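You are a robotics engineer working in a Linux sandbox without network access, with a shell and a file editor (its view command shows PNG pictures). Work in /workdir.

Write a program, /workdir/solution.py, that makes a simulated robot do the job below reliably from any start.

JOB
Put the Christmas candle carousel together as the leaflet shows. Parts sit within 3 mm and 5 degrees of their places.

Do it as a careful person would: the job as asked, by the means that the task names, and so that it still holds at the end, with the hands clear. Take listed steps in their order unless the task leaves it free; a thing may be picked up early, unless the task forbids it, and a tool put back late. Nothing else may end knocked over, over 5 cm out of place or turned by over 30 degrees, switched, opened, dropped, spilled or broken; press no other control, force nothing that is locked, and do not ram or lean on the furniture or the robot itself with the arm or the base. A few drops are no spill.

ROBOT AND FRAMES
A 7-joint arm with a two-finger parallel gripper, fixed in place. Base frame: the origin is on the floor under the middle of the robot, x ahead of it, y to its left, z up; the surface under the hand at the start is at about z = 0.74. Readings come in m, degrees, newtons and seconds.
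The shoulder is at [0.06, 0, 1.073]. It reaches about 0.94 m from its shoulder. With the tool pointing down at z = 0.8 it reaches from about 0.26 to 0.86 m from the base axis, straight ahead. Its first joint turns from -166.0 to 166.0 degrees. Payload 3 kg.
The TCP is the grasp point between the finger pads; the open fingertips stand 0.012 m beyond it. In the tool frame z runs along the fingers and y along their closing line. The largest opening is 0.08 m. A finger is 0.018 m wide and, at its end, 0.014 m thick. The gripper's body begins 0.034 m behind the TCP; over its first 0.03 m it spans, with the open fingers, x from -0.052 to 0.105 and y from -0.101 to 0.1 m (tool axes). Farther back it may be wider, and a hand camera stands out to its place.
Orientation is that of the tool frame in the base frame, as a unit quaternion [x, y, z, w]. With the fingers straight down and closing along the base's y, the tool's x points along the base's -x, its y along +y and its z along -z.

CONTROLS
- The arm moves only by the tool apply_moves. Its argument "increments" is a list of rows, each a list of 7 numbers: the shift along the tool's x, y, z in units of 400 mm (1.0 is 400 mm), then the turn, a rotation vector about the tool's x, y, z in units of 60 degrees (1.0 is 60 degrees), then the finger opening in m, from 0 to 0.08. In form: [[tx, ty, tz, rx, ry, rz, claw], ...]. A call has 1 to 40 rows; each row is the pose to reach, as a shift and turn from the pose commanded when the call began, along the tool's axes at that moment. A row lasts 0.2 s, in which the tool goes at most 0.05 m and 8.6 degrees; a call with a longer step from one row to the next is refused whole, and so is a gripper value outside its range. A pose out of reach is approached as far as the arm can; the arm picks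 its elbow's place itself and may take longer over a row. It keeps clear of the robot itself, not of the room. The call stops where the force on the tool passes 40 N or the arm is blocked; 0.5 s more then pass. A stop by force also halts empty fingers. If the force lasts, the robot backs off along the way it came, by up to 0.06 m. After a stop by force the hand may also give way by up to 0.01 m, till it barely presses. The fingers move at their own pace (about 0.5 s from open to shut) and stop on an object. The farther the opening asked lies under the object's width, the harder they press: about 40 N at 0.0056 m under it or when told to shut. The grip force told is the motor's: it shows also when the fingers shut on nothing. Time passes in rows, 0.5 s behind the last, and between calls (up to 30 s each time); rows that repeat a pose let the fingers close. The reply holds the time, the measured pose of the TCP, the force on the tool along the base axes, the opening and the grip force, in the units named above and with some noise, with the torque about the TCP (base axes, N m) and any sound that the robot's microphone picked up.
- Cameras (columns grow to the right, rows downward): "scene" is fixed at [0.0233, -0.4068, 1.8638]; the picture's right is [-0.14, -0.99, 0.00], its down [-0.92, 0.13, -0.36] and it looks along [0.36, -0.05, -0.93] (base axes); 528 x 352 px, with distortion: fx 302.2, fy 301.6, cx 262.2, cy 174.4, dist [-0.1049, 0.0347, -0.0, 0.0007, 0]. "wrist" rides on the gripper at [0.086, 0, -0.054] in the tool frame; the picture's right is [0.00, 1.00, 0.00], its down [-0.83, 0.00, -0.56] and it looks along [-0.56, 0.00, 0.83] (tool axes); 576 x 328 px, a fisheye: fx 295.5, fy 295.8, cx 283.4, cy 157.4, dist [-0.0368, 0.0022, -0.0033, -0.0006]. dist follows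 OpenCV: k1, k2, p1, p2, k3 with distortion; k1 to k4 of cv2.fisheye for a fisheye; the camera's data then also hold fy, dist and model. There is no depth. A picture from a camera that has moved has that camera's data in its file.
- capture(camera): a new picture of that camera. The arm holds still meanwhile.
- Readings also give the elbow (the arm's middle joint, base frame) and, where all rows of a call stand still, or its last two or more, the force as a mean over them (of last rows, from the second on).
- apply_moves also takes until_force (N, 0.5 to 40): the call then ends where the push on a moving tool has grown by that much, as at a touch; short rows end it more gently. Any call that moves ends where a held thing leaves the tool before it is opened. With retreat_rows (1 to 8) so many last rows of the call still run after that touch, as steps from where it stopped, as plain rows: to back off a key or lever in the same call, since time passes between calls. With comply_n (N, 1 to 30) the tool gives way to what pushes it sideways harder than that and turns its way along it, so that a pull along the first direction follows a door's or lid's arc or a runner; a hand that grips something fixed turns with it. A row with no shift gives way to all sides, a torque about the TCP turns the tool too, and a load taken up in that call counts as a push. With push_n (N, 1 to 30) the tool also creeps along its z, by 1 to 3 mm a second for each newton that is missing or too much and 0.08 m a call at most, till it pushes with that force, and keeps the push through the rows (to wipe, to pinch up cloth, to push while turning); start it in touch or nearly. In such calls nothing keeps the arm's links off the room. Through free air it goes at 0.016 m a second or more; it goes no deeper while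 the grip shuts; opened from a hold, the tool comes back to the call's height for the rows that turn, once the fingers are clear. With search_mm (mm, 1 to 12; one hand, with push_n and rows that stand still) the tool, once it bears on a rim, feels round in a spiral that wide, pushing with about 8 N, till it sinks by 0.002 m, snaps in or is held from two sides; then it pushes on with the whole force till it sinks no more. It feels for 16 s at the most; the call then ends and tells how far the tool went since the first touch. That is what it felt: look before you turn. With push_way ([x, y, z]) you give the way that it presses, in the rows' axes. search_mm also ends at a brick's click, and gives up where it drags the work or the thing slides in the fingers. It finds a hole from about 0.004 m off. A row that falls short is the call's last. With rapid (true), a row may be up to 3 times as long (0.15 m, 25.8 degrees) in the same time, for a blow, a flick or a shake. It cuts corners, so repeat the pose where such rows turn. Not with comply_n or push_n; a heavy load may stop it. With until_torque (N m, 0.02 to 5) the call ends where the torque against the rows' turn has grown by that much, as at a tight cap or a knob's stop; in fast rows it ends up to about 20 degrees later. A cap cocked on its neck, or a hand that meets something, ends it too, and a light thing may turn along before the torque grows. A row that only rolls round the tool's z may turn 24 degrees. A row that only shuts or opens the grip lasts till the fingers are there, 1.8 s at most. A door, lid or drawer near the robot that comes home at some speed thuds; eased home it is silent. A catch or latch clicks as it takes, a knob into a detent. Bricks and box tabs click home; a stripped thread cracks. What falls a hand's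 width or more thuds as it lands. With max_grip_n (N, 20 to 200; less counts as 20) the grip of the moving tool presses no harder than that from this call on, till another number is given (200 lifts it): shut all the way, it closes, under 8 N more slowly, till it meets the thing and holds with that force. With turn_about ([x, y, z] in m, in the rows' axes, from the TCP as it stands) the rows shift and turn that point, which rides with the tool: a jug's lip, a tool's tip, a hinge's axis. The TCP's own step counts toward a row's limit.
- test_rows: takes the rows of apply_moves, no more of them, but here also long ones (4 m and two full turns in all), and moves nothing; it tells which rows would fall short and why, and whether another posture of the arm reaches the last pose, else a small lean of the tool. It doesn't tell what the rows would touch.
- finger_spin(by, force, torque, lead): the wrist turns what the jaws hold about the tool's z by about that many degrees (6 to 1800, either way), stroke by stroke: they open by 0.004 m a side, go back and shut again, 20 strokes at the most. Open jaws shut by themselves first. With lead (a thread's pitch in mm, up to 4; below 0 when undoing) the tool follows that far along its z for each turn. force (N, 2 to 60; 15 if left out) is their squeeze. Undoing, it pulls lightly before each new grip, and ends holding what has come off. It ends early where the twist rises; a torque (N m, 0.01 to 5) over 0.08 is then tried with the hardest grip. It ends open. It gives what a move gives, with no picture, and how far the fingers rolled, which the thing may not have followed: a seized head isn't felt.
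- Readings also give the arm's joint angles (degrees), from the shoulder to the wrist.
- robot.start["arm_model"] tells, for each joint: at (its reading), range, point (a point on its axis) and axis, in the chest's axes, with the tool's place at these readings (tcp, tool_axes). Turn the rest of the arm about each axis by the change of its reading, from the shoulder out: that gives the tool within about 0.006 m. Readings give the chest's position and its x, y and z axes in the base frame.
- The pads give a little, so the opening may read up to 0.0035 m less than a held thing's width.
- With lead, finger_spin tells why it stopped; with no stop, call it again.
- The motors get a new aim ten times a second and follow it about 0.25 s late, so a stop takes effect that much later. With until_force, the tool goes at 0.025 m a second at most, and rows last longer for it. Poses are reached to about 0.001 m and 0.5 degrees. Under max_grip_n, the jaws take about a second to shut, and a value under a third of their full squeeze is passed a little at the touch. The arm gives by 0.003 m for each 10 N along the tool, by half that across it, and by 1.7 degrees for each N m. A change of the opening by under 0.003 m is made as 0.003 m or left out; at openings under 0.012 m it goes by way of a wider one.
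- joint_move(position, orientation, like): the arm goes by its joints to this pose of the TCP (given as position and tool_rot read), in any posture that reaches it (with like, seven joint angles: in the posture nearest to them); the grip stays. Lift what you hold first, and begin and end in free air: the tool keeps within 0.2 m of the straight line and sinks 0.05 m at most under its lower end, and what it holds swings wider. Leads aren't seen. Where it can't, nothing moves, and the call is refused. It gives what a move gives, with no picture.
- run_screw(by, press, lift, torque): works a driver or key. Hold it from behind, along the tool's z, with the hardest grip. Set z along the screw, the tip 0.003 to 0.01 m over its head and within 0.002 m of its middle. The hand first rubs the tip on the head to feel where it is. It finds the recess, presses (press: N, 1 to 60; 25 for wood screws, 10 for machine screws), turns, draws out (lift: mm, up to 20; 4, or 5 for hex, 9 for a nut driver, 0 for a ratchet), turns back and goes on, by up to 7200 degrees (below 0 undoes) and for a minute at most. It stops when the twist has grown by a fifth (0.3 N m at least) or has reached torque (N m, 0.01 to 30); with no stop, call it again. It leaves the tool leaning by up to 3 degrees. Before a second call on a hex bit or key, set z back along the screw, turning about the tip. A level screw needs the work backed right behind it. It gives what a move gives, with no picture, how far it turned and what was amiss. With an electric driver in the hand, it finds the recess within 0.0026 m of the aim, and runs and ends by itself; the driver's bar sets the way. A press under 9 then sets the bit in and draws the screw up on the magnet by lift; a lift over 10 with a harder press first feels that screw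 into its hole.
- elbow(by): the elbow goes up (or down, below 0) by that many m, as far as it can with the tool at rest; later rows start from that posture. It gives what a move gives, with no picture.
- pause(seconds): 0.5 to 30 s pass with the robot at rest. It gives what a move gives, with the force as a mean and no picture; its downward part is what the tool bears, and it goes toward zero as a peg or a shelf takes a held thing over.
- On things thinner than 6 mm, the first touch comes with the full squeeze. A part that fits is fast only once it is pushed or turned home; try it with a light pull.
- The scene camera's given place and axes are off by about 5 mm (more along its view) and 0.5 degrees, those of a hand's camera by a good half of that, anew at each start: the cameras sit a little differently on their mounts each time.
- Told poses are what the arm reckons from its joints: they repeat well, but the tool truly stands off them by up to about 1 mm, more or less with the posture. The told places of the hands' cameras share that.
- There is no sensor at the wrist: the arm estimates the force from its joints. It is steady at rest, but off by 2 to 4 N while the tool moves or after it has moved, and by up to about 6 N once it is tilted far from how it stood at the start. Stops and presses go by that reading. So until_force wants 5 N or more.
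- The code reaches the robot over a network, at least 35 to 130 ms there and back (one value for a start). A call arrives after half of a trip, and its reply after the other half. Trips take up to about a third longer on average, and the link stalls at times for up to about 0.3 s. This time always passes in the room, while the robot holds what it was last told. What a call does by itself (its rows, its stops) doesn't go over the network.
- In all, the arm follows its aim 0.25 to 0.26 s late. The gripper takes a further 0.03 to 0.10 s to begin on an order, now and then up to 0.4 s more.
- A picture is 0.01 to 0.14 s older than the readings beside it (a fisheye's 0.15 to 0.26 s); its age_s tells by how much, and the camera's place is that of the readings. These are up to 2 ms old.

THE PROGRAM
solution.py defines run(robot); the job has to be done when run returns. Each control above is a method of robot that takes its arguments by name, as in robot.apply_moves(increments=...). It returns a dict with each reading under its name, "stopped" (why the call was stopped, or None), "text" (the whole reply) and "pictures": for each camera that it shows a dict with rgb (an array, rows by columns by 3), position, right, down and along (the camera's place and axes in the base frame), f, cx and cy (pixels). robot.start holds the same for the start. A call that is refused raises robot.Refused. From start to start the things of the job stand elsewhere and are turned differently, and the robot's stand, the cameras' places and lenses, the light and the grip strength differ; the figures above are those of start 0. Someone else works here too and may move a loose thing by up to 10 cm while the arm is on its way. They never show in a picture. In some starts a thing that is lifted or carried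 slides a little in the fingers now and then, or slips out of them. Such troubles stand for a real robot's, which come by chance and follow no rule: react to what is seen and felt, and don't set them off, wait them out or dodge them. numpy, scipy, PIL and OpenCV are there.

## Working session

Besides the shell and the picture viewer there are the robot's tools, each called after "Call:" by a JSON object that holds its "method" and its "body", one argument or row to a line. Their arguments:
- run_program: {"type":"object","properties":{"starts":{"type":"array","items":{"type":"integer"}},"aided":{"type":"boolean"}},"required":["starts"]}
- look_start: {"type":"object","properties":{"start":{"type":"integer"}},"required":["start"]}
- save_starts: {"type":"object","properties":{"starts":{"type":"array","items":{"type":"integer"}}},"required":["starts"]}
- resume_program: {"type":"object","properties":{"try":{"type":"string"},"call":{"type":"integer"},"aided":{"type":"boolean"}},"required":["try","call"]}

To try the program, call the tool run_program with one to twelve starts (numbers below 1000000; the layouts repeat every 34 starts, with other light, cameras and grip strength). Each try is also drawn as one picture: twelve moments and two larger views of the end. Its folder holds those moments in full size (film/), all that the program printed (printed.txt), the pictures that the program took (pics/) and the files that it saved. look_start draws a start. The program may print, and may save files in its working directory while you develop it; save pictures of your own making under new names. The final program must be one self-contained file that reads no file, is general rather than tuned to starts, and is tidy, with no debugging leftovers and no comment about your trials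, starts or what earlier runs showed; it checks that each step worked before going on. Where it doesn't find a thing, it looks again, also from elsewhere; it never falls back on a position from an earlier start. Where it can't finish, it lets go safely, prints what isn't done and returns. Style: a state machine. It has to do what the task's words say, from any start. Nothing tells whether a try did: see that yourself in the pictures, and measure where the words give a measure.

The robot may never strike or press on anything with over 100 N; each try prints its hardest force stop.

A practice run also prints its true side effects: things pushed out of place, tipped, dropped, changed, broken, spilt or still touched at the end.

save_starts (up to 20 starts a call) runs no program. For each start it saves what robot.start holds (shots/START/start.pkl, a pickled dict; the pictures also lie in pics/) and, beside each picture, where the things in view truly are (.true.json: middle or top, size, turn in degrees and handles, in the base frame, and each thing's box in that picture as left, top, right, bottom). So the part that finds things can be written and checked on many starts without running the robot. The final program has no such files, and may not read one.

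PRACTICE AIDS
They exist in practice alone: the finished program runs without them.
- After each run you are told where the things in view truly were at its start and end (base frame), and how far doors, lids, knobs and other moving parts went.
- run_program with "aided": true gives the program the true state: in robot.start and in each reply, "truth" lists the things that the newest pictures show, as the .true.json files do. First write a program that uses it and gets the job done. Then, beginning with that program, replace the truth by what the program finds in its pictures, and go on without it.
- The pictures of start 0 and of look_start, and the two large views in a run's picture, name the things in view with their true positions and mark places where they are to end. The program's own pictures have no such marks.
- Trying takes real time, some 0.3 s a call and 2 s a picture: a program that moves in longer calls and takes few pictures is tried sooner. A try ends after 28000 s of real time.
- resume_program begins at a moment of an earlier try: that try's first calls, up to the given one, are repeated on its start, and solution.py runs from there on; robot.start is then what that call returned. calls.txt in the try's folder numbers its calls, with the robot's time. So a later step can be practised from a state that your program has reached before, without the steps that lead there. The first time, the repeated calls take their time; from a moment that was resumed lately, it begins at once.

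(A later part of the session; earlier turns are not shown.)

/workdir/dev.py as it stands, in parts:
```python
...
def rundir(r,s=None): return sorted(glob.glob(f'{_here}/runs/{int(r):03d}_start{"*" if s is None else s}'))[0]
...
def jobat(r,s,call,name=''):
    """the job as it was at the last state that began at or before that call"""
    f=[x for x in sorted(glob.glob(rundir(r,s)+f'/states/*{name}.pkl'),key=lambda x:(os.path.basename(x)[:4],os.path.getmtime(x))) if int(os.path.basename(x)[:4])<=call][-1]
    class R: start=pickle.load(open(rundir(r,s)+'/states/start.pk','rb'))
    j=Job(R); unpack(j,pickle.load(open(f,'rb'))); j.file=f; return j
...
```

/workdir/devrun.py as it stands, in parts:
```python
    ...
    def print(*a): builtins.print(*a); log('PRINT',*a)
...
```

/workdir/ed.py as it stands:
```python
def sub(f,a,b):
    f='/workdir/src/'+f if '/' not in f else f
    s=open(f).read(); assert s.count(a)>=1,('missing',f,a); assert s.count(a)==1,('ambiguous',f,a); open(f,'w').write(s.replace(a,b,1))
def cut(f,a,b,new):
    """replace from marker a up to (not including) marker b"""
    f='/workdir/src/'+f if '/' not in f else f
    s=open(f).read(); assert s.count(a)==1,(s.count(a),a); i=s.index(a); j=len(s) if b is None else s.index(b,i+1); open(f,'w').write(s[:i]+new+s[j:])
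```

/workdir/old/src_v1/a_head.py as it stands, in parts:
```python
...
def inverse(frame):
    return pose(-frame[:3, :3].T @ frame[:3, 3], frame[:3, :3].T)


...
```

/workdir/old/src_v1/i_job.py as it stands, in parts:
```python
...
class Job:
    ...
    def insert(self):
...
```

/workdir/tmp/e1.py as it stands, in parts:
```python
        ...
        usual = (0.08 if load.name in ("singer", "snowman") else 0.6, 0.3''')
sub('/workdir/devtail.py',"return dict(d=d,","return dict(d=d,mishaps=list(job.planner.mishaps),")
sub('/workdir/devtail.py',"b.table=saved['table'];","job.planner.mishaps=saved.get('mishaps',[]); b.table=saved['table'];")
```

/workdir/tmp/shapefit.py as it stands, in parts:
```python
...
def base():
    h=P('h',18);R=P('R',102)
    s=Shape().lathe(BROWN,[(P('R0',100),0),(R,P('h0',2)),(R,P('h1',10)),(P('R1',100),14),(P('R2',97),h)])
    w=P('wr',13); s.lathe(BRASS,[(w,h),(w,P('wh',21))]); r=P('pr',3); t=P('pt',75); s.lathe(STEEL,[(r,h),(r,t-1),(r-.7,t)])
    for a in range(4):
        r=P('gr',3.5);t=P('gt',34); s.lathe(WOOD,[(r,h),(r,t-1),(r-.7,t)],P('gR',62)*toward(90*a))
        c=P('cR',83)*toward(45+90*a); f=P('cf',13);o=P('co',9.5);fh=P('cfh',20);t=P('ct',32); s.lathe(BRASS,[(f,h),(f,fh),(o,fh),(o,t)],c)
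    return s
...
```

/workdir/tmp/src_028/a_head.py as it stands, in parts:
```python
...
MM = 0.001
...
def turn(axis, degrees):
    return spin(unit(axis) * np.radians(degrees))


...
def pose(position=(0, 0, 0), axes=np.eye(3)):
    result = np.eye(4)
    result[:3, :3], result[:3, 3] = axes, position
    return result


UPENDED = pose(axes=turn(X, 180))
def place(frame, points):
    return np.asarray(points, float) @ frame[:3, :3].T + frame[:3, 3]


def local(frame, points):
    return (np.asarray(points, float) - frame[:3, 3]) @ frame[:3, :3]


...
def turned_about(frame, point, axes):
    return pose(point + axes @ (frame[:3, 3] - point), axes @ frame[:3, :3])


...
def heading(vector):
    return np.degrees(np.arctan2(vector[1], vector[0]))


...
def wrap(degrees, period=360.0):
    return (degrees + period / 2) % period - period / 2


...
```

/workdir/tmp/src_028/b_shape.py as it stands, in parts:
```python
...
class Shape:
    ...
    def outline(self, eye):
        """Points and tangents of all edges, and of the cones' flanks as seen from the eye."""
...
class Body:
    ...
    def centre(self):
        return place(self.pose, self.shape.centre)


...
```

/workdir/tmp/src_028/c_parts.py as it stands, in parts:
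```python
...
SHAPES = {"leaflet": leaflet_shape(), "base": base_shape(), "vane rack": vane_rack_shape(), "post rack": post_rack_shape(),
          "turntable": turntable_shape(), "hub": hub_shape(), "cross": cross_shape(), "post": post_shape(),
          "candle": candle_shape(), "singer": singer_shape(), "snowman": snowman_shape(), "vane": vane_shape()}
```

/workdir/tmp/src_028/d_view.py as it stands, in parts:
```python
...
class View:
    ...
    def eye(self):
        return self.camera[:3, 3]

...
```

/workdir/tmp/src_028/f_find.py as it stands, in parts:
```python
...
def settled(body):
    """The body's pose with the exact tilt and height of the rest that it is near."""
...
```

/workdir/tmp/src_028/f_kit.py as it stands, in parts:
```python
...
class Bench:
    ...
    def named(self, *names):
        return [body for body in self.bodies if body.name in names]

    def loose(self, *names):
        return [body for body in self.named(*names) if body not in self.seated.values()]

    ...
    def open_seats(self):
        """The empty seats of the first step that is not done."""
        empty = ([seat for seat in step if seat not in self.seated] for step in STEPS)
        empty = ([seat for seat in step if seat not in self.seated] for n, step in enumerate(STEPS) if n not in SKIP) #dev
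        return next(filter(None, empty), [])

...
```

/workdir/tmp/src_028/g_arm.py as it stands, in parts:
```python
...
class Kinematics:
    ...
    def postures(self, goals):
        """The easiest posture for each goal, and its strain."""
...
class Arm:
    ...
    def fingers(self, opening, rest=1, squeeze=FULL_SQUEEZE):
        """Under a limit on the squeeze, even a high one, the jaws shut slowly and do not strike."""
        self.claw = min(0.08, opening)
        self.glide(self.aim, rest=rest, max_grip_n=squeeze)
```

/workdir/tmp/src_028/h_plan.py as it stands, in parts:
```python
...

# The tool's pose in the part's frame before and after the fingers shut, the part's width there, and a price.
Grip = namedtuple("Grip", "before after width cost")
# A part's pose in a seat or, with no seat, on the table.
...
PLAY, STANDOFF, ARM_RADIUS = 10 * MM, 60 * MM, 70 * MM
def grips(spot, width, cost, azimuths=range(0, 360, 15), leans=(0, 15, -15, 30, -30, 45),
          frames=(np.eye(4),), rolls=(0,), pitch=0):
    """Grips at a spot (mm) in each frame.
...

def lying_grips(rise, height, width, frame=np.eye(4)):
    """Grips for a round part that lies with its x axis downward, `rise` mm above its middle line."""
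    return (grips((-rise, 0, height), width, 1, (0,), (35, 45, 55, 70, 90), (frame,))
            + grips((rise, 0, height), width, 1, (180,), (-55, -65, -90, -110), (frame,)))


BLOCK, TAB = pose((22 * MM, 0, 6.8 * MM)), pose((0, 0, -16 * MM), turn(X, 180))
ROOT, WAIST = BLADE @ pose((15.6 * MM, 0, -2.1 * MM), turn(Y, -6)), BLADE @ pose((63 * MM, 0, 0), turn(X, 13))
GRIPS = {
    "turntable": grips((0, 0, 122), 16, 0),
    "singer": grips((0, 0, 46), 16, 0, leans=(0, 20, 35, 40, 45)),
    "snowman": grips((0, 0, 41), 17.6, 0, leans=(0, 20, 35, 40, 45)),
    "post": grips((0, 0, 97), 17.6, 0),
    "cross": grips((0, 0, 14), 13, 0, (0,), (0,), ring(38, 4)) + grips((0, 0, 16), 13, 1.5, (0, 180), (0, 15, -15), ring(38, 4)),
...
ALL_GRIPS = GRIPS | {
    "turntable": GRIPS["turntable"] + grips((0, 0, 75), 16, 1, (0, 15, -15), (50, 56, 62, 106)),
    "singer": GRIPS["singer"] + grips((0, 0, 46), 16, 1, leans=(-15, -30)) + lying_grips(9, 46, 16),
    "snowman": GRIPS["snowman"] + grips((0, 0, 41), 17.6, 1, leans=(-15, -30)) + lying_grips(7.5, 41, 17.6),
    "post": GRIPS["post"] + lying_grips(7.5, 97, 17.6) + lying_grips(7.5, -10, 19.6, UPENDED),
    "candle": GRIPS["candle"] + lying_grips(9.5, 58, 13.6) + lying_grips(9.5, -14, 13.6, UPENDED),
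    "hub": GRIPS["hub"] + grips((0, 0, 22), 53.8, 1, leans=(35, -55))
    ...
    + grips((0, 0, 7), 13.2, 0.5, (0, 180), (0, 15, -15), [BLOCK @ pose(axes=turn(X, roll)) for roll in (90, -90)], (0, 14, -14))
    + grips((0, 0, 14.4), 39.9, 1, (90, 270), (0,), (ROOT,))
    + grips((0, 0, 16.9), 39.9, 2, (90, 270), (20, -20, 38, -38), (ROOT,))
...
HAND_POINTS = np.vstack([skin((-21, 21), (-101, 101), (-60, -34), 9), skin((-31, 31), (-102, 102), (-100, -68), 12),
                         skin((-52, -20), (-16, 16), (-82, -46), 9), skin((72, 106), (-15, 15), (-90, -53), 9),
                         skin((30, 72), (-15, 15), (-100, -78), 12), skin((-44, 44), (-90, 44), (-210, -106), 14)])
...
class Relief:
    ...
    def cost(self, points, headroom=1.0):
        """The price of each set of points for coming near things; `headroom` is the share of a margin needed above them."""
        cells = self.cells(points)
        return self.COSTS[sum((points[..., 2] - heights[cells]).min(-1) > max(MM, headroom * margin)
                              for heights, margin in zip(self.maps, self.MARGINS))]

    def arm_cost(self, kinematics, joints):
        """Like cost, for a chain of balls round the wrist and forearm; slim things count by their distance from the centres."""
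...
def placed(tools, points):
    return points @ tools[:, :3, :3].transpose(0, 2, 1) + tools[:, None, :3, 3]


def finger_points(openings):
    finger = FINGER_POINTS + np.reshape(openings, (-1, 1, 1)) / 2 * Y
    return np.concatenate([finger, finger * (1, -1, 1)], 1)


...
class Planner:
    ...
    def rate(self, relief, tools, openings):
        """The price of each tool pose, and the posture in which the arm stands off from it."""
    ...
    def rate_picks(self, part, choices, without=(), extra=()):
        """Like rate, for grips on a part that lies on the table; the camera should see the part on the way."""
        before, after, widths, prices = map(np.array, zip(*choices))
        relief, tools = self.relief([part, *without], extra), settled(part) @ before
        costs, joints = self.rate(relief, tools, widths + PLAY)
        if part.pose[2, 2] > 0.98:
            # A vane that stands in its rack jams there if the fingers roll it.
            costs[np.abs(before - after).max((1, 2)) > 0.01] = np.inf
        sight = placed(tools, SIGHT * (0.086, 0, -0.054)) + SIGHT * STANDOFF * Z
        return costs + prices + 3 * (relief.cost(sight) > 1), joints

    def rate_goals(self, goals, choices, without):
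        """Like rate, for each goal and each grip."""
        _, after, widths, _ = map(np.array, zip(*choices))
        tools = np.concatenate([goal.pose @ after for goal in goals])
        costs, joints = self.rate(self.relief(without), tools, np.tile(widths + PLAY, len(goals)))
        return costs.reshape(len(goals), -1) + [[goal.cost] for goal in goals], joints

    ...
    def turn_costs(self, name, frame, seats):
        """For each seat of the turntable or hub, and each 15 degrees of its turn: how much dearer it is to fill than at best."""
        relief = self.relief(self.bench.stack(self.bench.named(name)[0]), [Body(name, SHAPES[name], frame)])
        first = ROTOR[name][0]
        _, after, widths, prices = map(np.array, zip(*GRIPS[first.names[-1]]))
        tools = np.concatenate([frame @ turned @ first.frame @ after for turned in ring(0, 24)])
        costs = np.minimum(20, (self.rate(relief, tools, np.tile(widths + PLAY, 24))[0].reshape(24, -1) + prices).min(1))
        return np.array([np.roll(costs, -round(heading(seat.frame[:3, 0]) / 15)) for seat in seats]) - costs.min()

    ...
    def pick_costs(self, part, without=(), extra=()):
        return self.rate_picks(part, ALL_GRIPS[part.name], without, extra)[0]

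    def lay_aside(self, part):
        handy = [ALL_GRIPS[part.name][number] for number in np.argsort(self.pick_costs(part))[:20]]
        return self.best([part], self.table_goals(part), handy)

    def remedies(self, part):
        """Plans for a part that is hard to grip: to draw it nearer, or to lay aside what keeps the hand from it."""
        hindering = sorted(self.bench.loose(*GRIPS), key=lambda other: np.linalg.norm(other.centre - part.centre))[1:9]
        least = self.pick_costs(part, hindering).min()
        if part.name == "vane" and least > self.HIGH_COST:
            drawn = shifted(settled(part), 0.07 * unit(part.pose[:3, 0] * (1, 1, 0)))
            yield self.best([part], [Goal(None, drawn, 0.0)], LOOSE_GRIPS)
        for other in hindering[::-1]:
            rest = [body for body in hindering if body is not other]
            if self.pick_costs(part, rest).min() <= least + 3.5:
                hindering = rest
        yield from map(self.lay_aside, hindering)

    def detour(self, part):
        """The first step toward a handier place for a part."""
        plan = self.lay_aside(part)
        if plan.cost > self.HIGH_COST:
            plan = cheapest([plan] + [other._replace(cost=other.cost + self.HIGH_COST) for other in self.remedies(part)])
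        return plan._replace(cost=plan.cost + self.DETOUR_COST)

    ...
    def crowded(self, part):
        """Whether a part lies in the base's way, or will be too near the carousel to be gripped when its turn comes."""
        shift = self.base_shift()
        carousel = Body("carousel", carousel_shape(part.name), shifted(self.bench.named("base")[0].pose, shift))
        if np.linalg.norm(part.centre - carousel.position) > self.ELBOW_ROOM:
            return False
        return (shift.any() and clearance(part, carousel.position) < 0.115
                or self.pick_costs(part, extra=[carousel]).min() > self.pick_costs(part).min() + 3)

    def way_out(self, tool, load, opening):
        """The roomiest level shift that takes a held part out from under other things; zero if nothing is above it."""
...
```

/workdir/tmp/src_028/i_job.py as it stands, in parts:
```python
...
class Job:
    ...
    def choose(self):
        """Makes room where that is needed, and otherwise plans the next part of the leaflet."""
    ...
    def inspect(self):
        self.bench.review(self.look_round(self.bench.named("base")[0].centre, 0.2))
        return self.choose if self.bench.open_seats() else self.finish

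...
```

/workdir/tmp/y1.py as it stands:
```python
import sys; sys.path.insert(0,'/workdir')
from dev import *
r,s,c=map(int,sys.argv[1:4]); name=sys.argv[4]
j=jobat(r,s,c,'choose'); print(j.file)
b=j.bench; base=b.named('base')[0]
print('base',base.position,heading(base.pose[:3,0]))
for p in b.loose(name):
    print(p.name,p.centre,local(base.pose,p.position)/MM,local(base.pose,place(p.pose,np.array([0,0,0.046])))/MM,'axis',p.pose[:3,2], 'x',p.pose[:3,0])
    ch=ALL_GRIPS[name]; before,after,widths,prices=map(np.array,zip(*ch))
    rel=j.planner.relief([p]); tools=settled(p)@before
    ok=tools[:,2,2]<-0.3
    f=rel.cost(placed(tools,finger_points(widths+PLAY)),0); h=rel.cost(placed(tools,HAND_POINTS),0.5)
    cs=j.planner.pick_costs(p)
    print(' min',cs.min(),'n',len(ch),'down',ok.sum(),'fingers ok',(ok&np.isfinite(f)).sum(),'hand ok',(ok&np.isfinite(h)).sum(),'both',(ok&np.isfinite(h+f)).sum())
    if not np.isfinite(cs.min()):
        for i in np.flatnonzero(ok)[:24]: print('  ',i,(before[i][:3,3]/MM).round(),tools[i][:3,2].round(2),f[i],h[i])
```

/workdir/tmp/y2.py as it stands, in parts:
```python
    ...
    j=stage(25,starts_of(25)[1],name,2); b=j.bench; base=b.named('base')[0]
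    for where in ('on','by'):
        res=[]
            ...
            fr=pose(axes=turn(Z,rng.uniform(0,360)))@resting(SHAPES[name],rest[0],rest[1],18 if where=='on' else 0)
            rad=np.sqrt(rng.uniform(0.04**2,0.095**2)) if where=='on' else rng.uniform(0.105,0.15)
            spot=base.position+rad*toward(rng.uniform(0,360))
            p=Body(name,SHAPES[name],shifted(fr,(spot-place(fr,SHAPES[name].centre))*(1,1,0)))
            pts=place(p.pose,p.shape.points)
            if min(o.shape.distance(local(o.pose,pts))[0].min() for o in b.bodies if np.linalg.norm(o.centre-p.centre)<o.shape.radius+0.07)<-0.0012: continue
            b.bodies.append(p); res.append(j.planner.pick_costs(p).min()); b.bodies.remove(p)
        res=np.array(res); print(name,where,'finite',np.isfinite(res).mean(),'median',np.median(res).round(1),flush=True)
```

```bash
cd /workdir && python3 - <<'E'
from ed import *
f='src/h_plan.py'
import ed,inspect; print(inspect.getsource(ed))
E
grep -n "hand_axes" src/*.py | head -3; grep -n "def hand_axes" -A5 src/*.py; grep -n "PLAY\|Grip(" src/*.py | cut -c1-170
```

```text
def sub(f,a,b):
    f='/workdir/src/'+f if '/' not in f else f
    s=open(f).read(); assert s.count(a)>=1,('missing',f,a); assert s.count(a)==1,('ambiguous',f,a); open(f,'w').write(s.replace(a,b,1))
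def cut(f,a,b,new):
    """replace from marker a up to (not including) marker b"""
    f='/workdir/src/'+f if '/' not in f else f
    s=open(f).read(); assert s.count(a)==1,(s.count(a),a); i=s.index(a); j=len(s) if b is None else s.index(b,i+1); open(f,'w').write(s[:i]+new+s[j:])

src/g_arm.py:10:def hand_axes(azimuth, lean=0.0):
src/h_plan.py:18:        tool = pose(turn(Z, azimuth) @ spot * MM, hand_axes(azimuth, lean))
src/i_job.py:69:            axes = hand_axes(bearing + yaw, lean)
src/g_arm.py:10:def hand_axes(azimuth, lean=0.0):
src/g_arm.py-11-    """Fingers down, camera looking toward the azimuth; a positive lean swings the fingers that way."""
src/g_arm.py-12-    return turn(Z, azimuth) @ turn(Y, -lean) @ np.diag([-1.0, 1.0, -1.0])
src/g_arm.py-13-
src/g_arm.py-14-
src/g_arm.py-15-class Kinematics:
src/h_plan.py:8:PLAY, STANDOFF, ARM_RADIUS = 10 * MM, 60 * MM, 70 * MM
src/h_plan.py:20:        result.append(Grip(frame @ askew @ tool, frame @ tool, width * MM, cost + (lean / 35) ** 2 + (roll / 16) ** 2))
src/h_plan.py:189:        costs, joints = self.rate(relief, tools, widths + PLAY)
src/h_plan.py:200:        costs, joints = self.rate(self.relief(without), tools, np.tile(widths + PLAY, len(goals)))
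src/h_plan.py:220:        costs = np.minimum(20, (self.rate(relief, tools, np.tile(widths + PLAY, 24))[0].reshape(24, -1) + prices).min(1))
src/i_job.py:173:        self.arm.fingers(max(self.arm.opening, self.plan.grip.width) + PLAY, 3)
src/i_job.py:273:        self.arm.fingers(grip.width + PLAY)
src/i_job.py:295:        self.arm.fingers(self.plan.grip.width + PLAY, 3)
src/i_job.py:384:            self.arm.fingers(self.arm.opening + PLAY / 2, 3)
src/i_job.py:402:        hold = [Grip(inverse(self.held), inverse(self.held), self.plan.grip.width, 0.0)]
```

```bash
cd /workdir && python3 - <<'E'
from ed import *
sub('h_plan.py','''# The tool's pose in the part's frame before and after the fingers shut, the part's width there, and a price.
Grip = namedtuple("Grip", "before after width cost")''','''# The tool's pose in the part's frame and the part's width between the fingers, both before and after they shut, and a price.
Grip = namedtuple("Grip", "before after span width cost")''')
sub('h_plan.py','''        result.append(Grip(frame @ askew @ tool, frame @ tool, width * MM, cost + (lean / 35) ** 2 + (roll / 16) ** 2))
''','''        price = cost + (lean / 35) ** 2 + (roll / 16) ** 2
        result.append(Grip(frame @ askew @ tool, frame @ tool, width * MM, width * MM, price))
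''')
cut('h_plan.py','def lying_grips(','BLOCK, TAB =','''def lying_grips(name, *stations):
    """Grips for a round part that lies with its x axis downward; the shutting fingers may swing it round.

    A station gives, in mm, a height on the part (negative: reached from the foot), the width there and the grip's rise."""
    result = []
    for height, width, rise in stations:
        frames = [(np.eye(4) if height > 0 else UPENDED) @ pose(height * MM * Z)]
        for side, leans in ((1, (35, 45, 55, 70, 90, 115)), (-1, (-55, -65, -90, -115))):
            for grip in grips((-side * rise, 0, 0), width, 1, (90 - 90 * side,), leans, frames, SKEWS):
                x, y, z = local(grip.before, SHAPES[name].points).T
                between = y[(np.abs(x) < 10 * MM) & (z < 13 * MM)]
                centred = grip.before @ pose(np.round((between.min() + between.max()) / 2, 3) * Y)
                result.append(grip._replace(before=centred, span=max(grip.width, np.ptp(between))))
    return [grip for grip in result if grip.span + PLAY < 0.08]


SKEWS = (0, 18, -18, 36, -36, 54, -54)
''')
sub('h_plan.py','lying_grips(9, 46, 16)','lying_grips("singer", (46, 16, 9), (52, 16, 10), (-4, 24, 5))')
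sub('h_plan.py','lying_grips(7.5, 41, 17.6)','lying_grips("snowman", (41, 17.6, 7.5), (48, 18, 9), (-5, 24, 5))')
sub('h_plan.py','lying_grips(7.5, 97, 17.6) + lying_grips(7.5, -10, 19.6, UPENDED)','lying_grips("post", (97, 17.6, 7.5), (-10, 19.6, 7.5))')
sub('h_plan.py','lying_grips(9.5, 58, 13.6) + lying_grips(9.5, -14, 13.6, UPENDED)','lying_grips("candle", (58, 13.6, 9.5), (-8, 13.6, 9.5))')
sub('h_plan.py','''        before, after, widths, prices = map(np.array, zip(*choices))
        relief, tools = self.relief([part, *without], extra), settled(part) @ before
        costs, joints = self.rate(relief, tools, widths + PLAY)''','''        before, after, spans, _, prices = map(np.array, zip(*choices))
        relief, tools = self.relief([part, *without], extra), settled(part) @ before
        costs, joints = self.rate(relief, tools, spans + PLAY)''')
sub('h_plan.py','_, after, widths, _ = map','_, after, _, widths, _ = map')
sub('h_plan.py','_, after, widths, prices = map','_, after, _, widths, prices = map')
sub('i_job.py','self.arm.fingers(grip.width + PLAY)','self.arm.fingers(grip.span + PLAY)')
sub('i_job.py','hold = [Grip(inverse(self.held), inverse(self.held), self.plan.grip.width, 0.0)]','hold = [self.plan.grip._replace(after=inverse(self.held))]')
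E
sed -i 's/before,after,widths,prices=/before,after,widths,_,prices=/' tmp/y1.py
python3 - <<'E'
import sys; sys.path.insert(0,'/workdir')
from dev import *
for g in lying_grips('singer',(46,16,9),(-4,24,5))[28:35]+lying_grips('singer',(-4,24,5))[28:35]+lying_grips('singer',(46,16,9))[0:70:7]: print((g.before[:3,3]/MM).round(1),round(g.span/MM,1),round(g.cost,1))
E
time python3 tmp/y2.py 40 singer snowman post candle 2>&1 | tail -12
```

```text
[-9.  0. 46.] 16.0 7.6
[-9.  -1.  45.7] 18.6 8.9
[-9.   1.  45.7] 18.6 8.9
[-9.  -1.6 44.8] 21.2 12.7
[-9.   1.6 44.8] 21.2 12.7
[-9.  -0.6 45.2] 24.9 19.0
[-9.   0.6 45.2] 24.9 19.0
[-5.  0.  4.] 24.0 7.6
[-5.   1.   4.3] 26.5 8.9
[-5.  -1.   4.3] 26.5 8.9
[-5.   0.8  4.6] 26.5 12.7
[-5.  -0.8  4.6] 26.5 12.7
[-5.   1.2  5.6] 24.0 19.0
[-5.  -1.2  5.6] 24.0 19.0
[-9.  0. 46.] 16.0 2.0
[-9.  0. 46.] 16.0 2.7
[-9.  0. 46.] 16.0 3.5
[-9.  0. 46.] 16.0 5.0
[-9.  0. 46.] 16.0 7.6
[-9.  0. 46.] 16.0 11.8
[-9.  0. 46.] 16.0 3.5
[-9.  0. 46.] 16.0 4.4
[-9.  0. 46.] 16.0 7.6
[-9.  0. 46.] 16.0 11.8
Traceback (most recent call last):
  File "/workdir/tmp/y2.py", line 11, in <module>
    j=stage(25,starts_of(25)[1],name,2); b=j.bench; base=b.named('base')[0]
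  File "/workdir/tmp/y2.py", line 6, in stage
    j=jobat(r,s,int(os.path.basename(f)[:4]),'choose'); o=j.bench.open_seats()
  File "/workdir/dev.py", line 53, in jobat
    j=Job(R); unpack(j,pickle.load(open(f,'rb'))); j.file=f; return j
              ~~~~~~^^^^^^^^^^^^^^^^^^^^^^^^^^^^^
  File "<string>", line 23, in unpack
TypeError: Grip.__new__() missing 1 required positional argument: 'cost'
real	0m0.654s
user	0m0.791s
sys	0m0.057s
```

```bash
cd /workdir && grep -n "points" src/b_shape.py; grep -n "Grip" devtail.py build.py src/z* 2>/dev/null; sed -n 1,60p src/b_shape.py
```

```text
15:        self.points = np.zeros((0, 3))
22:    def _edge(self, points, tangents):
23:        self.points = np.vstack([self.points, points])
24:        self.tangents = np.vstack([self.tangents, np.broadcast_to(tangents, points.shape)])
54:        self.low, self.high = self.points.min(0), self.points.max(0)
56:        self.radius = np.linalg.norm(self.points - self.centre, axis=1).max() + self.spacing
61:        points, tangents = [self.points], [self.tangents]
69:                points.append(start + self._shares(length) * step)
70:                tangents.append(np.broadcast_to(step / length, points[-1].shape))
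71:        return np.vstack(points), np.vstack(tangents)
102:    def distance(self, points):
105:        share = np.clip((points[:, 2] - z0) / (z1 - z0), 0, 1)
106:        side = np.hypot(points[:, 0] - x, points[:, 1] - y) - r0 - (r1 - r0) * share
107:        end = np.maximum(z0 - points[:, 2], points[:, 2] - z1)
110:            gaps.append((normals @ points.T - offsets[:, None]).max(0))
devtail.py:23:        p=Plan(*saved['plan']); job.plan=p._replace(part=mk(*p.part) if isinstance(p.part,tuple) else b.bodies[p.part],grip=Grip(*p.grip),seat=None if p.seat is None else _SEATS[p.seat])
# ---------------------------------------------------------------- shapes

GREEN, WOOD, BROWN, RED, BLUE, WHITE, BLACK, BRASS, HOLE, STEEL, TOP, OTHER, HAND = range(13)
FIRM = (1e-4,) * 6
SLACK_UNITS = np.repeat([MM, np.radians(1)], 3)


class Shape:
    """A union of upright cone sections and convex prisms. Sizes are given in mm."""

    def __init__(self, spacing=1.2):
        self.spacing = spacing * MM
        self.cones = np.zeros((0, 7))
        self.prisms = []
        self.points = np.zeros((0, 3))
        self.tangents = np.zeros((0, 3))

    def _shares(self, length, least=1):
        count = max(least, int(length / self.spacing + 0.437))
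        return (np.arange(count)[:, None] + 0.5) / count

    def _edge(self, points, tangents):
        self.points = np.vstack([self.points, points])
        self.tangents = np.vstack([self.tangents, np.broadcast_to(tangents, points.shape)])

    def lathe(self, colour, profile, at=(0, 0)):
        """Adds a turned piece with a profile of (radius, height) pairs."""
        profile, (x, y) = np.array(profile, float) * MM, np.array(at[:2], float) * MM
        for (r0, z0), (r1, z1) in zip(profile, profile[1:]):
            if z1 > z0:
                self.cones = np.vstack([self.cones, [x, y, z0, z1, r0, r1, colour]])
        for radius, z in profile:
            a = 2 * np.pi * self._shares(2 * np.pi * min(radius, 0.04), 6)
            self._edge(np.hstack([x + radius * np.cos(a), y + radius * np.sin(a), z + 0 * a]),
                       np.hstack([-np.sin(a), np.cos(a), 0 * a]))
        return self

    def prism(self, colour, outline, low, high, frame=np.eye(4)):
        """Adds a prism over a convex, anticlockwise outline."""
        flat = np.column_stack([np.array(outline, float), np.zeros(len(outline))]) * MM
        bottom, top = place(frame, flat + low * MM * Z), place(frame, flat + high * MM * Z)
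        up = frame[:3, 2]
        normals = np.vstack([unit(np.cross(np.roll(top, -1, 0) - top, up)), up, -up])
        self.prisms.append((normals, np.sum(normals * np.vstack([top, top[0], bottom[0]]), 1), colour))
        for starts, ends in ((bottom, np.roll(bottom, -1, 0)), (top, np.roll(top, -1, 0)), (bottom, top)):
            for a, b in zip(starts, ends):
                self._edge(a + self._shares(np.linalg.norm(b - a)) * (b - a), unit(b - a))
        return self

    def box(self, colour, xs, ys, zs, frame=np.eye(4)):
        return self.prism(colour, [(xs[0], ys[0]), (xs[1], ys[0]), (xs[1], ys[1]), (xs[0], ys[1])], *zs, frame)

    def done(self):
        self.low, self.high = self.points.min(0), self.points.max(0)
        self.centre = (self.low + self.high) / 2
        self.radius = np.linalg.norm(self.points - self.centre, axis=1).max() + self.spacing
        return self

    def outline(self, eye):
        """Points and tangents of all edges, and of the cones' flanks as seen from the eye."""
```

```bash
cd /workdir && python3 - <<'E'
from ed import *
sub('h_plan.py','local(grip.before, SHAPES[name].points).T','local(grip.before, SHAPES[name].outline(-X)[0]).T')
sub('/workdir/devtail.py','grip=Grip(*p.grip)','grip=Grip(*p.grip) if len(p.grip)==5 else Grip(*p.grip[:3],*p.grip[2:])')
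sub('/workdir/tmp/y2.py','pts=place(p.pose,p.shape.points)','pts=place(p.pose,np.vstack([p.shape.outline(e)[0] for e in (X,Y)]))')
E
time python3 tmp/y2.py 40 singer snowman post candle 2>&1 | tail -12; python3 tmp/y1.py 28 120 246 singer | head -4
```

```text
singer on finite 0.875 median 6.8
singer by finite 0.85 median 7.5
snowman on finite 0.95 median 7.0
snowman by finite 0.85 median 6.5
post on finite 0.975 median 7.3
post by finite 0.875 median 5.4
candle on finite 0.75 median 7.2
candle by finite 0.825 median 5.7
/workdir/runs/028_start120/states/0246_choose.pkl
base [0.5062 0.2805 0.7402] -4.235921536648733
singer [0.5419 0.3438 0.7678] [42.6626 38.8466 30.3994] [24.3878 80.825  25.9438] axis [-0.3288  0.9394 -0.0966] x [ 0.0284 -0.0924 -0.9953]
 min 4.740099752562715 n 378 down 236 fingers ok 20 hand ok 84 both 12
real	0m50.800s
user	1m17.308s
sys	0m3.514s
```

```bash
cd /workdir && grep -n "def turned_about" -A3 src/a_head.py; grep -n "def turn(" -A3 src/a_head.py; python3 - <<'E'
from ed import *
cut('h_plan.py','def lying_grips(','BLOCK, TAB =','''def lying_grips(*stations):
    """Grips for a round part that lies with its x axis downward.

    A station gives, in mm, a height on the part (negative: reached from the foot), the width there and the grip's rise."""
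    result = []
    for height, width, rise in stations:
        frames = [np.eye(4) if height > 0 else UPENDED]
        result += grips((-rise, 0, height), width, 1, (0,), (35, 45, 55, 70, 90, 115), frames)
        result += grips((rise, 0, height), width, 1, (180,), (-55, -65, -90, -115), frames)
    return result


def skewed(part, choices):
    """Grips turned about the vertical, so that the shutting fingers swing the part round."""
    up = part.pose[2, :3]
    outline = part.shape.outline(up)[0]
    for grip, degrees in itertools.product(choices, (18, -18, 36, -36, 54, -54)):
        before = turned_about(grip.before, grip.before[:3, 3], turn(up, degrees))
        x, y, z = local(before, outline).T
        between = np.append(y[(np.abs(x) < 10 * MM) & (z < 13 * MM)], (-grip.width / 2, grip.width / 2))
        if np.ptp(between) + PLAY < 0.08:
            centred = before @ pose((between.min() + between.max()) / 2 * Y)
            yield grip._replace(before=centred, span=np.ptp(between), cost=grip.cost + (degrees / 16) ** 2)


''')
sub('h_plan.py','lying_grips("singer", ','lying_grips(')
sub('h_plan.py','lying_grips("snowman", ','lying_grips(')
sub('h_plan.py','lying_grips("post", ','lying_grips(')
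sub('h_plan.py','lying_grips("candle", ','lying_grips(')
sub('h_plan.py','''    + grips((0, 0, 14.4), 39.9''','''    + grips((0, 0, 10), 11.6, 0.5, (0, 180), (0, 22, -22, 34, -34), (BLOCK @ UPENDED,), (8,))
    + grips((0, 0, 14.4), 39.9''')
sub('h_plan.py','''    def lay_aside(self, part):
        handy = [ALL_GRIPS[part.name][number] for number in np.argsort(self.pick_costs(part))[:20]]
''','''    def lay_aside(self, part, choices=None):
        choices = choices or ALL_GRIPS[part.name]
        handy = [choices[number] for number in np.argsort(self.rate_picks(part, choices)[0])[:20]]
''')
sub('h_plan.py','''        """Plans for a part that is hard to grip: to draw it nearer, or to lay aside what keeps the hand from it."""
''','''        """Plans for a part that is hard to grip: to draw it nearer, grip it askew or lay aside what keeps the hand from it."""
''')
sub('h_plan.py','''        for other in hindering[::-1]:
''','''        if np.isinf(least):
            yield self.lay_aside(part, list(skewed(part, ALL_GRIPS[part.name])))
        for other in hindering[::-1]:
''')
sub('h_plan.py','''    up = part.pose[2, :3]
''','''    up = settled(part)[2, :3]
''')
sub('/workdir/tmp/y2.py','res.append(j.planner.pick_costs(p).min())','res.append(j.planner.detour(p).cost); bad=np.isinf(res[-1]) and len(sys.argv)==3 and print("  ",rest,(local(base.pose,p.position)/MM).round(),"r",round(np.hypot(*local(base.pose,p.position)[:2])/MM),"yaw vs radial",round(wrap(heading(p.pose[:3,0 if name=="vane" else 2])-heading(p.position-base.position))))')
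sub('/workdir/tmp/y2.py',"for where in ('on','by'):","for where in ('on','by')[name=='vane':]:")
sub('/workdir/tmp/y2.py',"rng.uniform(0.105,0.15)","rng.uniform(0.105,0.15 if name!='vane' else 0.2)")
E
time python3 tmp/y2.py 50 vane 2>&1 | tail -32; python3 tmp/x1.py 28 120:246 113:942 119:751 | cut -c1-200
```

```text
58:def turned_about(frame, point, axes):
59-    return pose(point + axes @ (frame[:3, 3] - point), axes @ frame[:3, :3])
60-
61-
29:def turn(axis, degrees):
30-    return spin(unit(axis) * np.radians(degrees))
31-
32-
   (89, -11, 0) [  82. -119.    4.] r 144 yaw vs radial -109
   (89, -11, 0) [-25. 200.   4.] r 201 yaw vs radial 166
   (-89, -11, 0) [ 66. 113.   4.] r 131 yaw vs radial -69
Traceback (most recent call last):
  File "/workdir/tmp/y2.py", line 22, in <module>
    if min(o.shape.distance(local(o.pose,pts))[0].min() for o in b.bodies if np.linalg.norm(o.centre-p.centre)<o.shape.radius+0.07)<-0.0012: continue
       ~~~^^^^^^^^^^^^^^^^^^^^^^^^^^^^^^^^^^^^^^^^^^^^^^^^^^^^^^^^^^^^^^^^^^^^^^^^^^^^^^^^^^^^^^^^^^^^^^^^^^^^^^^^^^^^^^^^^^^^^^^^^
ValueError: min() iterable argument is empty
PLAN singer [0.542 0.344 0.768] 44.59 TABLE [-10.00 0.00 52.00] lean 64.88 roll 0.00 [24 29 12 119 25 30 -96] [0 24 0 125 0 49 -179]
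120:246 approach 2.5 s
2 2 5
113:942 there is no way to handle the vane
PLAN vane [0.566 0.551 0.753] 44.19 TABLE [22.00 -0.00 -3.20] lean 0.00 roll 54.55 [46 57 0 68 -0 55 15] [78 25 2 125 3 38 -74]
119:751 approach 4.2 s
1 2 5
real	0m7.241s
user	0m10.193s
sys	0m0.183s
```

```bash
cd /workdir && sed -i 's/<o.shape.radius+0.07)<-0.0012/<o.shape.radius+0.07 or o is base)<-0.0012/' tmp/y2.py && cat > tmp/y3.py <<'E'
import sys; sys.path.insert(0,'/workdir')
from dev import *
r,s,c=map(int,sys.argv[1:4]); name=sys.argv[4]
j=jobat(r,s,c,'choose'); b=j.bench; base=b.named('base')[0]; P=j.planner
lf=b.named('leaflet')[0]
for p in b.loose(name):
    if P.pick_costs(p).min()<9: continue
    print(p.centre,'in leaflet frame',(local(lf.pose,p.position)/MM).round(),(lf.pose[:3,:3].T@p.pose[:3,0]).round(2),'open',len(b.open_seats()))
    for lab,ch in (('all',ALL_GRIPS[name]),('skew',list(skewed(p,ALL_GRIPS[name])))):
        before,after,widths,_,prices=map(np.array,zip(*ch))
        rel=P.relief([p]); tools=settled(p)@before
        ok=tools[:,2,2]<-0.3
        f=rel.cost(placed(tools,finger_points(widths+PLAY)),0); h=rel.cost(placed(tools,HAND_POINTS),0.5)
        idx=np.flatnonzero(ok&np.isfinite(h+f))
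        print(lab,'down',ok.sum(),'fingers ok',(ok&np.isfinite(f)).sum(),'hand ok',(ok&np.isfinite(h)).sum(),'both',len(idx))
        if len(idx):
            q,st=P.kinematics.postures(tools[idx]); a=rel.arm_cost(P.kinematics,q)
            for i,x,y in list(zip(idx,st,a))[:12]: print('  ',(before[i][:3,3]/MM).round(),tools[i][:3,2].round(2),'strain',x.round(1),'arm',y)
E
python3 tmp/y3.py 28 113 942 vane; ls runs/028_start113/states/ | grep choose | tail -12 | tr '\n' ' '
```

```text
[0.5951 0.5338 0.7544] in leaflet frame [ -9. -51.  11.] [-0.85  0.53 -0.  ] open 1
all down 29 fingers ok 10 hand ok 1 both 1
   [22.  1. -3.] [ 0.52  0.19 -0.83] strain 0.7 arm inf
skew down 172 fingers ok 40 hand ok 8 both 7
   [22.  1. -3.] [ 0.29  0.23 -0.93] strain 0.2 arm inf
   [23.  2. -3.] [ 0.21  0.31 -0.93] strain 0.3 arm inf
   [22.  2. -3.] [-0.  0. -1.] strain 0.0 arm inf
   [24.  5. -3.] [-0.  0. -1.] strain 0.0 arm inf
   [  1.   1. -16.] [ 0.26  0.39 -0.88] strain 0.5 arm inf
   [  0.   1. -16.] [ 0.08  0.12 -0.99] strain 0.0 arm inf
   [  1.   1. -16.] [ 0.26  0.39 -0.88] strain 0.3 arm inf
0886_choose.pkl 0914_choose.pkl 0942_choose.pkl 0951_choose.pkl 0959_choose.pkl 0992_choose.pkl 1000_choose.pkl 1008_choose.pkl 1041_choose.pkl 1049_choose.pkl 1057_choose.pkl 1090_choose.pkl 
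```

```bash
cd /workdir && cat > tmp/y4.py <<'E'
import sys; sys.path.insert(0,'/workdir')
from dev import *
r,s,a,z=map(int,sys.argv[1:5]); spot=np.array(eval(sys.argv[5]))
for f in sorted(glob.glob(rundir(r,s)+'/states/*choose.pkl')):
    c=int(os.path.basename(f)[:4])
    if not a<=c<=z: continue
    j=jobat(r,s,c,'choose'); b=j.bench
    for p in b.loose('vane'):
        if np.linalg.norm(p.centre[:2]-spot)<0.03:
            P=j.planner
            print(c,'open',len(b.open_seats()),'crowded',P.crowded(p),'pick',P.pick_costs(p).min().round(1),'no leaflet',P.pick_costs(p,b.named('leaflet')).min().round(1),'detour',round(P.detour(p).cost,1))
E
python3 tmp/y4.py 28 113 500 942 0.595,0.534; python3 tmp/y4.py 28 119 500 800 0.566,0.551
```

```text
656 open 6 crowded False pick inf no leaflet 0.6 detour 31.8
683 open 5 crowded False pick inf no leaflet 0.8 detour 31.8
711 open 4 crowded False pick inf no leaflet 1.6 detour 32.8
743 open 4 crowded False pick inf no leaflet 1.6 detour 32.8
773 open 4 crowded False pick inf no leaflet 1.6 detour 32.8
801 open 3 crowded False pick inf no leaflet 1.6 detour 34.8
828 open 3 crowded False pick inf no leaflet 1.6 detour 32.8
858 open 3 crowded False pick inf no leaflet 1.6 detour 34.8
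886 open 2 crowded False pick inf no leaflet inf detour inf
914 open 2 crowded False pick inf no leaflet inf detour inf
942 open 1 crowded False pick inf no leaflet inf detour inf
694 open 4 crowded False pick inf no leaflet inf detour inf
723 open 4 crowded False pick inf no leaflet inf detour inf
751 open 3 crowded False pick inf no leaflet inf detour 44.2
760 open 3 crowded False pick inf no leaflet inf detour 44.2
768 open 3 crowded False pick inf no leaflet inf detour inf
```

```bash
cd /workdir && python3 - <<'E'
from ed import *
cut('h_plan.py','def skewed(part, choices):','BLOCK, TAB =','')
sub('h_plan.py','''    def remedies(self, part):''','''    def skewed_grips(self, part):
        """Grips turned about the vertical, so that the shutting fingers swing the part round, best into free room."""
        relief, frame = self.relief([part]), settled(part)
        outline = part.shape.outline(frame[2, :3])[0]
        for grip, degrees in itertools.product(ALL_GRIPS[part.name], (18, -18, 36, -36, 54, -54)):
            before = turned_about(grip.before, grip.before[:3, 3], turn(frame[2, :3], degrees))
            x, y, z = local(before, outline).T
            flanks = np.append(y[(np.abs(x) < 10 * MM) & (z < 13 * MM)], (-grip.width / 2, grip.width / 2))
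            before = before @ pose((flanks.min() + flanks.max()) / 2 * Y)
            crowding = min(8, relief.cost(place(frame @ before @ inverse(grip.after), outline) + 4 * MM * Z, 0))
            if np.ptp(flanks) + PLAY < 0.08:
                yield grip._replace(before=before, span=np.ptp(flanks), cost=grip.cost + crowding + (degrees / 16) ** 2)

    def remedies(self, part):''')
sub('h_plan.py','list(skewed(part, ALL_GRIPS[part.name]))','list(self.skewed_grips(part))')
sub('h_plan.py','''                or self.pick_costs(part, extra=[carousel]).min() > self.pick_costs(part).min() + 3)
''','''                or self.pick_costs(part, extra=[carousel]).min() > self.pick_costs(part).min() + 3
                or np.isinf(self.pick_costs(part, self.bench.loose(*GRIPS)).min()))
''')
E
python3 tmp/y4.py 28 113 500 720 0.595,0.534; ./nt.sh 028 119 640 860 | grep -v "^ *[0-9]* *hold\|lower" | cut -c1-170 | head -90
```

```text
656 open 6 crowded True pick inf no leaflet 0.6 detour 39.8
683 open 5 crowded True pick inf no leaflet 0.8 detour 39.8
711 open 4 crowded True pick inf no leaflet 1.6 detour 40.8./nt.sh: line 3: printf: 028: invalid octal number
awk: fatal: cannot open file `runs/002_start119/notes.txt' for reading: No such file or directory
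```

```bash
cd /workdir; cat nt.sh; ./nt.sh 28 119 690 850 | grep -v "hold\|lower\|miss " | cut -c1-150 | head -70
```

```text
#!/bin/bash
# nt.sh RUN START from to
awk -v a=${3:-0} -v b=${4:-99999} '$1>=a && $1<=b' runs/$(printf %03d $1)_start$2/notes.txt | sed -e 's/stopped in row \([0-9]*\): the force on the tool changed.*got/STOP\1/' -e 's/ \[\]$//' -e 's/ None//' | cut -c1-170
694 locate base [0.01 0.15 -1.00] [-0.04 -0.01 0.03] 0.77
694 locate base [-0.01 0.00 0.00] [-0.00 0.00 0.01] 0.77
694 locate turntable [0.02 0.20 0.15] [0.03 -0.00 0.04] 0.81
694 locate turntable [-0.00 -0.00 -0.00] [-0.00 0.00 -0.04] 0.80
694 locate hub [0.55 0.92 0.57] [-1.31 0.88 0.12] 0.86
694 locate hub [0.00 0.00 0.00] [0.00 -0.00 -0.00] 0.86
694 confirm hub [-0.43 -0.59 -0.09] [-1.72 1.18 0.02] 0.88 0.88 False
694 confirm vane [0.63 0.57 -0.95] [0.69 2.42 -0.36] 0.79 0.79 False
694 confirm vane [0.35 -0.06 0.11] [1.96 1.84 0.12] 0.84 0.84 False
694 missing {'vane': 1}
694 PLAN vane [0.213 0.487 0.753] 6.34 TABLE [22.00 -7.00 6.80] lean -0.00 roll 0.00 [72 20 3 136 5 27 34] [78 34 -1 105 -6 79 -40]
699 locate vane [-0.01 -0.64 0.04] [1.63 -0.82 0.28] 0.83
703 locate vane [0.48 0.30 -0.31] [0.50 0.28 0.19] 0.77
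704 grasp 13.60 [-0.29 0.24 0.21] [-0.20 0.15 -0.10] [1.80 -2.16 2.53]
723 locate base [-0.40 0.13 1.86] [0.03 0.02 -0.25] 0.66
723 locate base [-0.02 0.00 0.06] [0.00 -0.00 -0.01] 0.66
723 locate turntable [0.25 -0.07 0.21] [-0.00 -0.02 -1.19] 0.78
723 locate turntable [-0.01 -0.00 -0.00] [-0.001 0.001 1.196] 0.78
723 locate hub [-0.24 1.02 -0.65] [-0.70 0.41 0.25] 0.82
723 locate hub [-0.03 0.01 0.02] [-0.00 0.00 -0.01] 0.82
723 confirm hub [0.40 -0.63 -0.96] [-2.04 1.32 0.32] 0.83 0.87 False
723 confirm vane [0.80 0.46 -1.51] [-0.81 3.14 -0.28] 0.75 0.80 False
723 confirm vane [-0.55 -0.95 -0.87] [2.14 3.60 -1.04] 0.81 0.84 False
723 locate vane [-2.94 8.12 -6.33] [2.99 1.38 -2.79] 0.84
723 missing {'vane': 1}
723 found [(array([0.18076543, 0.50225543, 0.74863091]), array([-36.,   8.,  95.]))]
723 PLAN vane [0.181 0.502 0.749] 2.21 seat [22.00 0.00 13.80] lean -0.00 roll 19.32 [93 21 -10 133 -29 39 12] [46 5 -10 124 1 52 101]
728 locate vane [0.11 1.35 -1.99] [0.59 -2.92 0.77] 0.82
732 locate vane [-0.58 -1.16 2.47] [-1.54 0.09 -0.66] 0.74
733 grasp 11.50 [1.52 1.29 0.53] [-0.06 0.17 0.47] [0.57 0.72 4.15]
741 locate hub [-0.43 0.67 -0.16] [-0.902 0.191 0.849] 0.83
741 locate hub [-0.00 -0.00 -0.00] [-0.01 0.01 -0.02] 0.83
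744 locate hub [-0.46 0.63 -0.33] [-1.27 0.84 -0.11] 0.76
744 locate hub [0.00 -0.00 -0.01] [0.01 -0.00 0.01] 0.76
751 locate hub [-0.21 -0.46 -0.09] [0.22 0.67 0.67] 0.81
751 locate hub [-0.00 0.00 0.00] [0.00 0.02 -0.01] 0.81
751 confirm vane [-0.17 -0.10 0.08] [-2.55 3.34 -0.32] 0.71 0.73 False
751 SEATED vane pokes 0 -58.85
751 PRINT choose: there is no way to handle the vane
760 locate base [0.37 -0.46 -1.11] [0.01 -0.02 0.19] 0.80
760 locate base [0.01 0.01 -0.01] [0.00 -0.00 -0.01] 0.82
760 locate turntable [-0.12 0.05 0.02] [-0.00 0.01 0.04] 0.87
760 locate turntable [-0.00 -0.00 -0.00] [-0.00 0.00 -0.04] 0.87
760 locate hub [0.68 0.06 0.50] [-0.25 1.04 -0.75] 0.85
760 locate hub [-0.00 0.00 0.00] [-0.00 -0.00 0.03] 0.85
760 confirm hub [-0.73 0.18 -0.05] [0.48 2.11 0.05] 0.88 0.89 False
760 confirm vane [0.29 0.42 -0.91] [2.81 3.37 -0.41] 0.74 0.78 False
760 confirm vane [0.08 0.12 1.26] [0.97 -0.61 -0.11] 0.84 0.84 False
760 confirm vane [0.654 0.169 0.722] [1.96 4.18 0.13] 0.79 0.81 False
760 PRINT choose: there is no way to handle the vane
768 locate base [-0.34 -0.06 1.29] [-0.06 0.03 -0.01] 0.80
768 locate base [-0.00 -0.00 0.01] [0.00 -0.00 0.00] 0.80
768 locate turntable [0.00 0.08 0.16] [0.00 0.01 -0.09] 0.86
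768 locate turntable [0.00 -0.01 -0.01] [-0.00 -0.00 0.09] 0.86
768 locate hub [0.66 -0.00 -0.82] [0.02 1.10 0.12] 0.88
768 locate hub [-0.00 -0.00 0.00] [-0.00 -0.00 -0.00] 0.88
768 confirm hub [-0.59 0.14 0.04] [0.48 1.61 0.07] 0.90 0.90 False
768 confirm vane [1.31 0.74 -1.49] [4.13 3.48 -0.73] 0.76 0.79 False
768 confirm vane [-0.072 0.113 1.159] [1.49 -0.27 -0.19] 0.87 0.87 False
768 confirm vane [0.36 -0.40 1.27] [2.49 3.80 0.20] 0.80 0.83 False
768 PRINT choose: there is no way to handle the vane
776 locate base [0.35 0.59 -0.63] [0.03 -0.02 0.05] 0.76
776 locate base [-0.01 0.00 0.00] [0.00 0.00 0.00] 0.77
776 locate turntable [0.09 -0.11 0.06] [-0.02 -0.00 0.14] 0.87
776 locate turntable [-0.00 0.00 -0.00] [0.00 -0.00 -0.14] 0.87
776 locate hub [0.80 -0.17 -0.26] [0.04 0.93 0.13] 0.85
776 locate hub [0.01 -0.00 -0.00] [-0.01 -0.02 0.00] 0.84
776 confirm hub [-0.86 0.20 -0.09] [0.47 2.42 -0.15] 0.87 0.87 False
776 confirm vane [0.47 0.10 -0.59] [2.29 3.89 -0.65] 0.75 0.79 False
776 confirm vane [0.06 0.08 1.34] [1.45 -0.87 -0.22] 0.83 0.83 False
```

```bash
cd /workdir && ./nt.sh 28 119 777 850 | grep -v "hold\|lower\|miss \|locate base\|locate turntable\|confirm hub" | cut -c1-130 | head -42; python3 - <<'E'
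import sys; sys.path.insert(0,'/workdir')
from dev import *
for c in (751,829):
    j=jobat(28,119,c,'choose'); b=j.bench; hub=b.named('hub')[0]; print(j.file[-20:])
    for p in b.named('vane'): print('  ',p in b.seated.values(),p.position,Rotation.from_matrix(p.pose[:3,:3]).as_euler('xyz',True).round())
E
```

```text
802 locate hub [1.13 -0.14 0.68] [0.15 0.74 0.19] 0.85
802 locate hub [0.00 -0.00 0.00] [-0.00 -0.01 -0.01] 0.84
802 confirm vane [-0.05 0.68 -1.33] [3.52 3.60 0.04] 0.78 0.79 False
802 confirm vane [0.18 0.07 0.50] [2.28 -0.62 0.50] 0.86 0.87 False
802 confirm vane [0.54 -0.12 -0.32] [-3.94 2.46 0.03] 0.69 0.74 False
802 missing {'vane': 3}
802 PLAN vane [0.216 0.832 0.749] 9.99 seat [22.00 0.00 15.80] lean -9.99 roll 30.20 [78 71 0 50 0 36 -161] [42 18 -0 104 -2 68 -1
808 locate vane [-1.62 2.66 -0.59] [2.90 -1.35 -2.18] 0.76
812 locate vane [-0.26 -0.20 -0.31] [-1.55 1.59 0.59] 0.68
813 grasp 11.50 [-0.81 -0.34 1.72] [-0.14 -0.17 -0.59] [1.55 1.58 3.62]
818 DROP vane [0.507 0.392 1.036] r 0.04
820 PRINT carry: dropped
821 PRINT recover: the vane has left the fingers
829 locate hub [0.44 0.65 1.32] [-0.620 0.905 1.140] 0.72
829 locate hub [0.01 -0.01 -0.01] [0.01 -0.00 -0.12] 0.72
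829 confirm vane [0.56 0.09 -1.08] [1.26 3.65 -0.86] 0.75 0.77 False
829 confirm vane [-0.04 0.10 0.48] [1.96 1.24 -1.53] 0.80 0.81 False
829 confirm vane [0.61 0.11 1.74] [2.37 2.63 1.46] 0.76 0.77 False
829 locate vane [0.00 -0.00 -1.09] [2.44 0.34 0.00] 0.00
829 GONE vane [0.216 0.833 0.748]
829 missing {'vane': 2}
829 INSEAT vane [0.521 0.415 0.921]
829 PLAN vane [0.521 0.415 0.921] 2.31 seat [22.00 0.00 13.80] lean -0.00 roll 14.43 [35 26 2 91 10 84 -21] [43 3 0 127 0 52 -133]
834 locate vane [0.18 0.39 -0.68] [0.56 -0.00 -0.23] 0.72
838 locate vane [-0.21 -1.61 2.32] [-0.75 0.34 0.45] 0.69
840 grasp 11.70 [0.17 0.39 0.21] [-0.08 0.14 -0.10] [1.68 -1.61 3.15]
845 HEARD ['heard: thud']
848 locate hub [0.90 4.47 -0.05] [-0.01 -0.01 -29.35] 0.07
848 locate hub [0.73 4.47 0.10] [-0.01 -0.00 -29.79] 0.07
848 locate hub [-1.23 -0.61 0.43] [0.01 0.02 -1.17] 0.07
848 locate hub [-1.20 -0.45 0.57] [0.00 -0.01 -0.47] 0.07
848 PRINT align: the hub is not where it was
ates/0751_choose.pkl
   False [0.2399 0.8735 0.7549] [ -35.    7. -121.]
   False [0.2412 0.8694 0.7552] [ -36.    7. -122.]
   True [0.5001 0.3578 0.9209] [ 0.  1. -4.]
   True [0.4748 0.3745 0.9212] [  1.  -0. 116.]
   False [0.6101 0.5328 0.7523] [173.  -1. 158.]
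   True [0.4904 0.3432 0.9209] [ -1.   0. -64.]
ates/0829_choose.pkl
   True [0.5012 0.3591 0.9206] [-1.  1. -4.]
   True [0.4759 0.3759 0.9208] [  1.   0. 116.]
   True [0.4915 0.3445 0.9209] [ -1.  -0. -64.]
   False [0.6092 0.5323 0.7537] [173.  -0. 158.]
   False [0.4957 0.3768 0.9313] [ 3. 13. 56.]
   False [0.5808 0.4057 0.7423] [172. -11. 125.]
```

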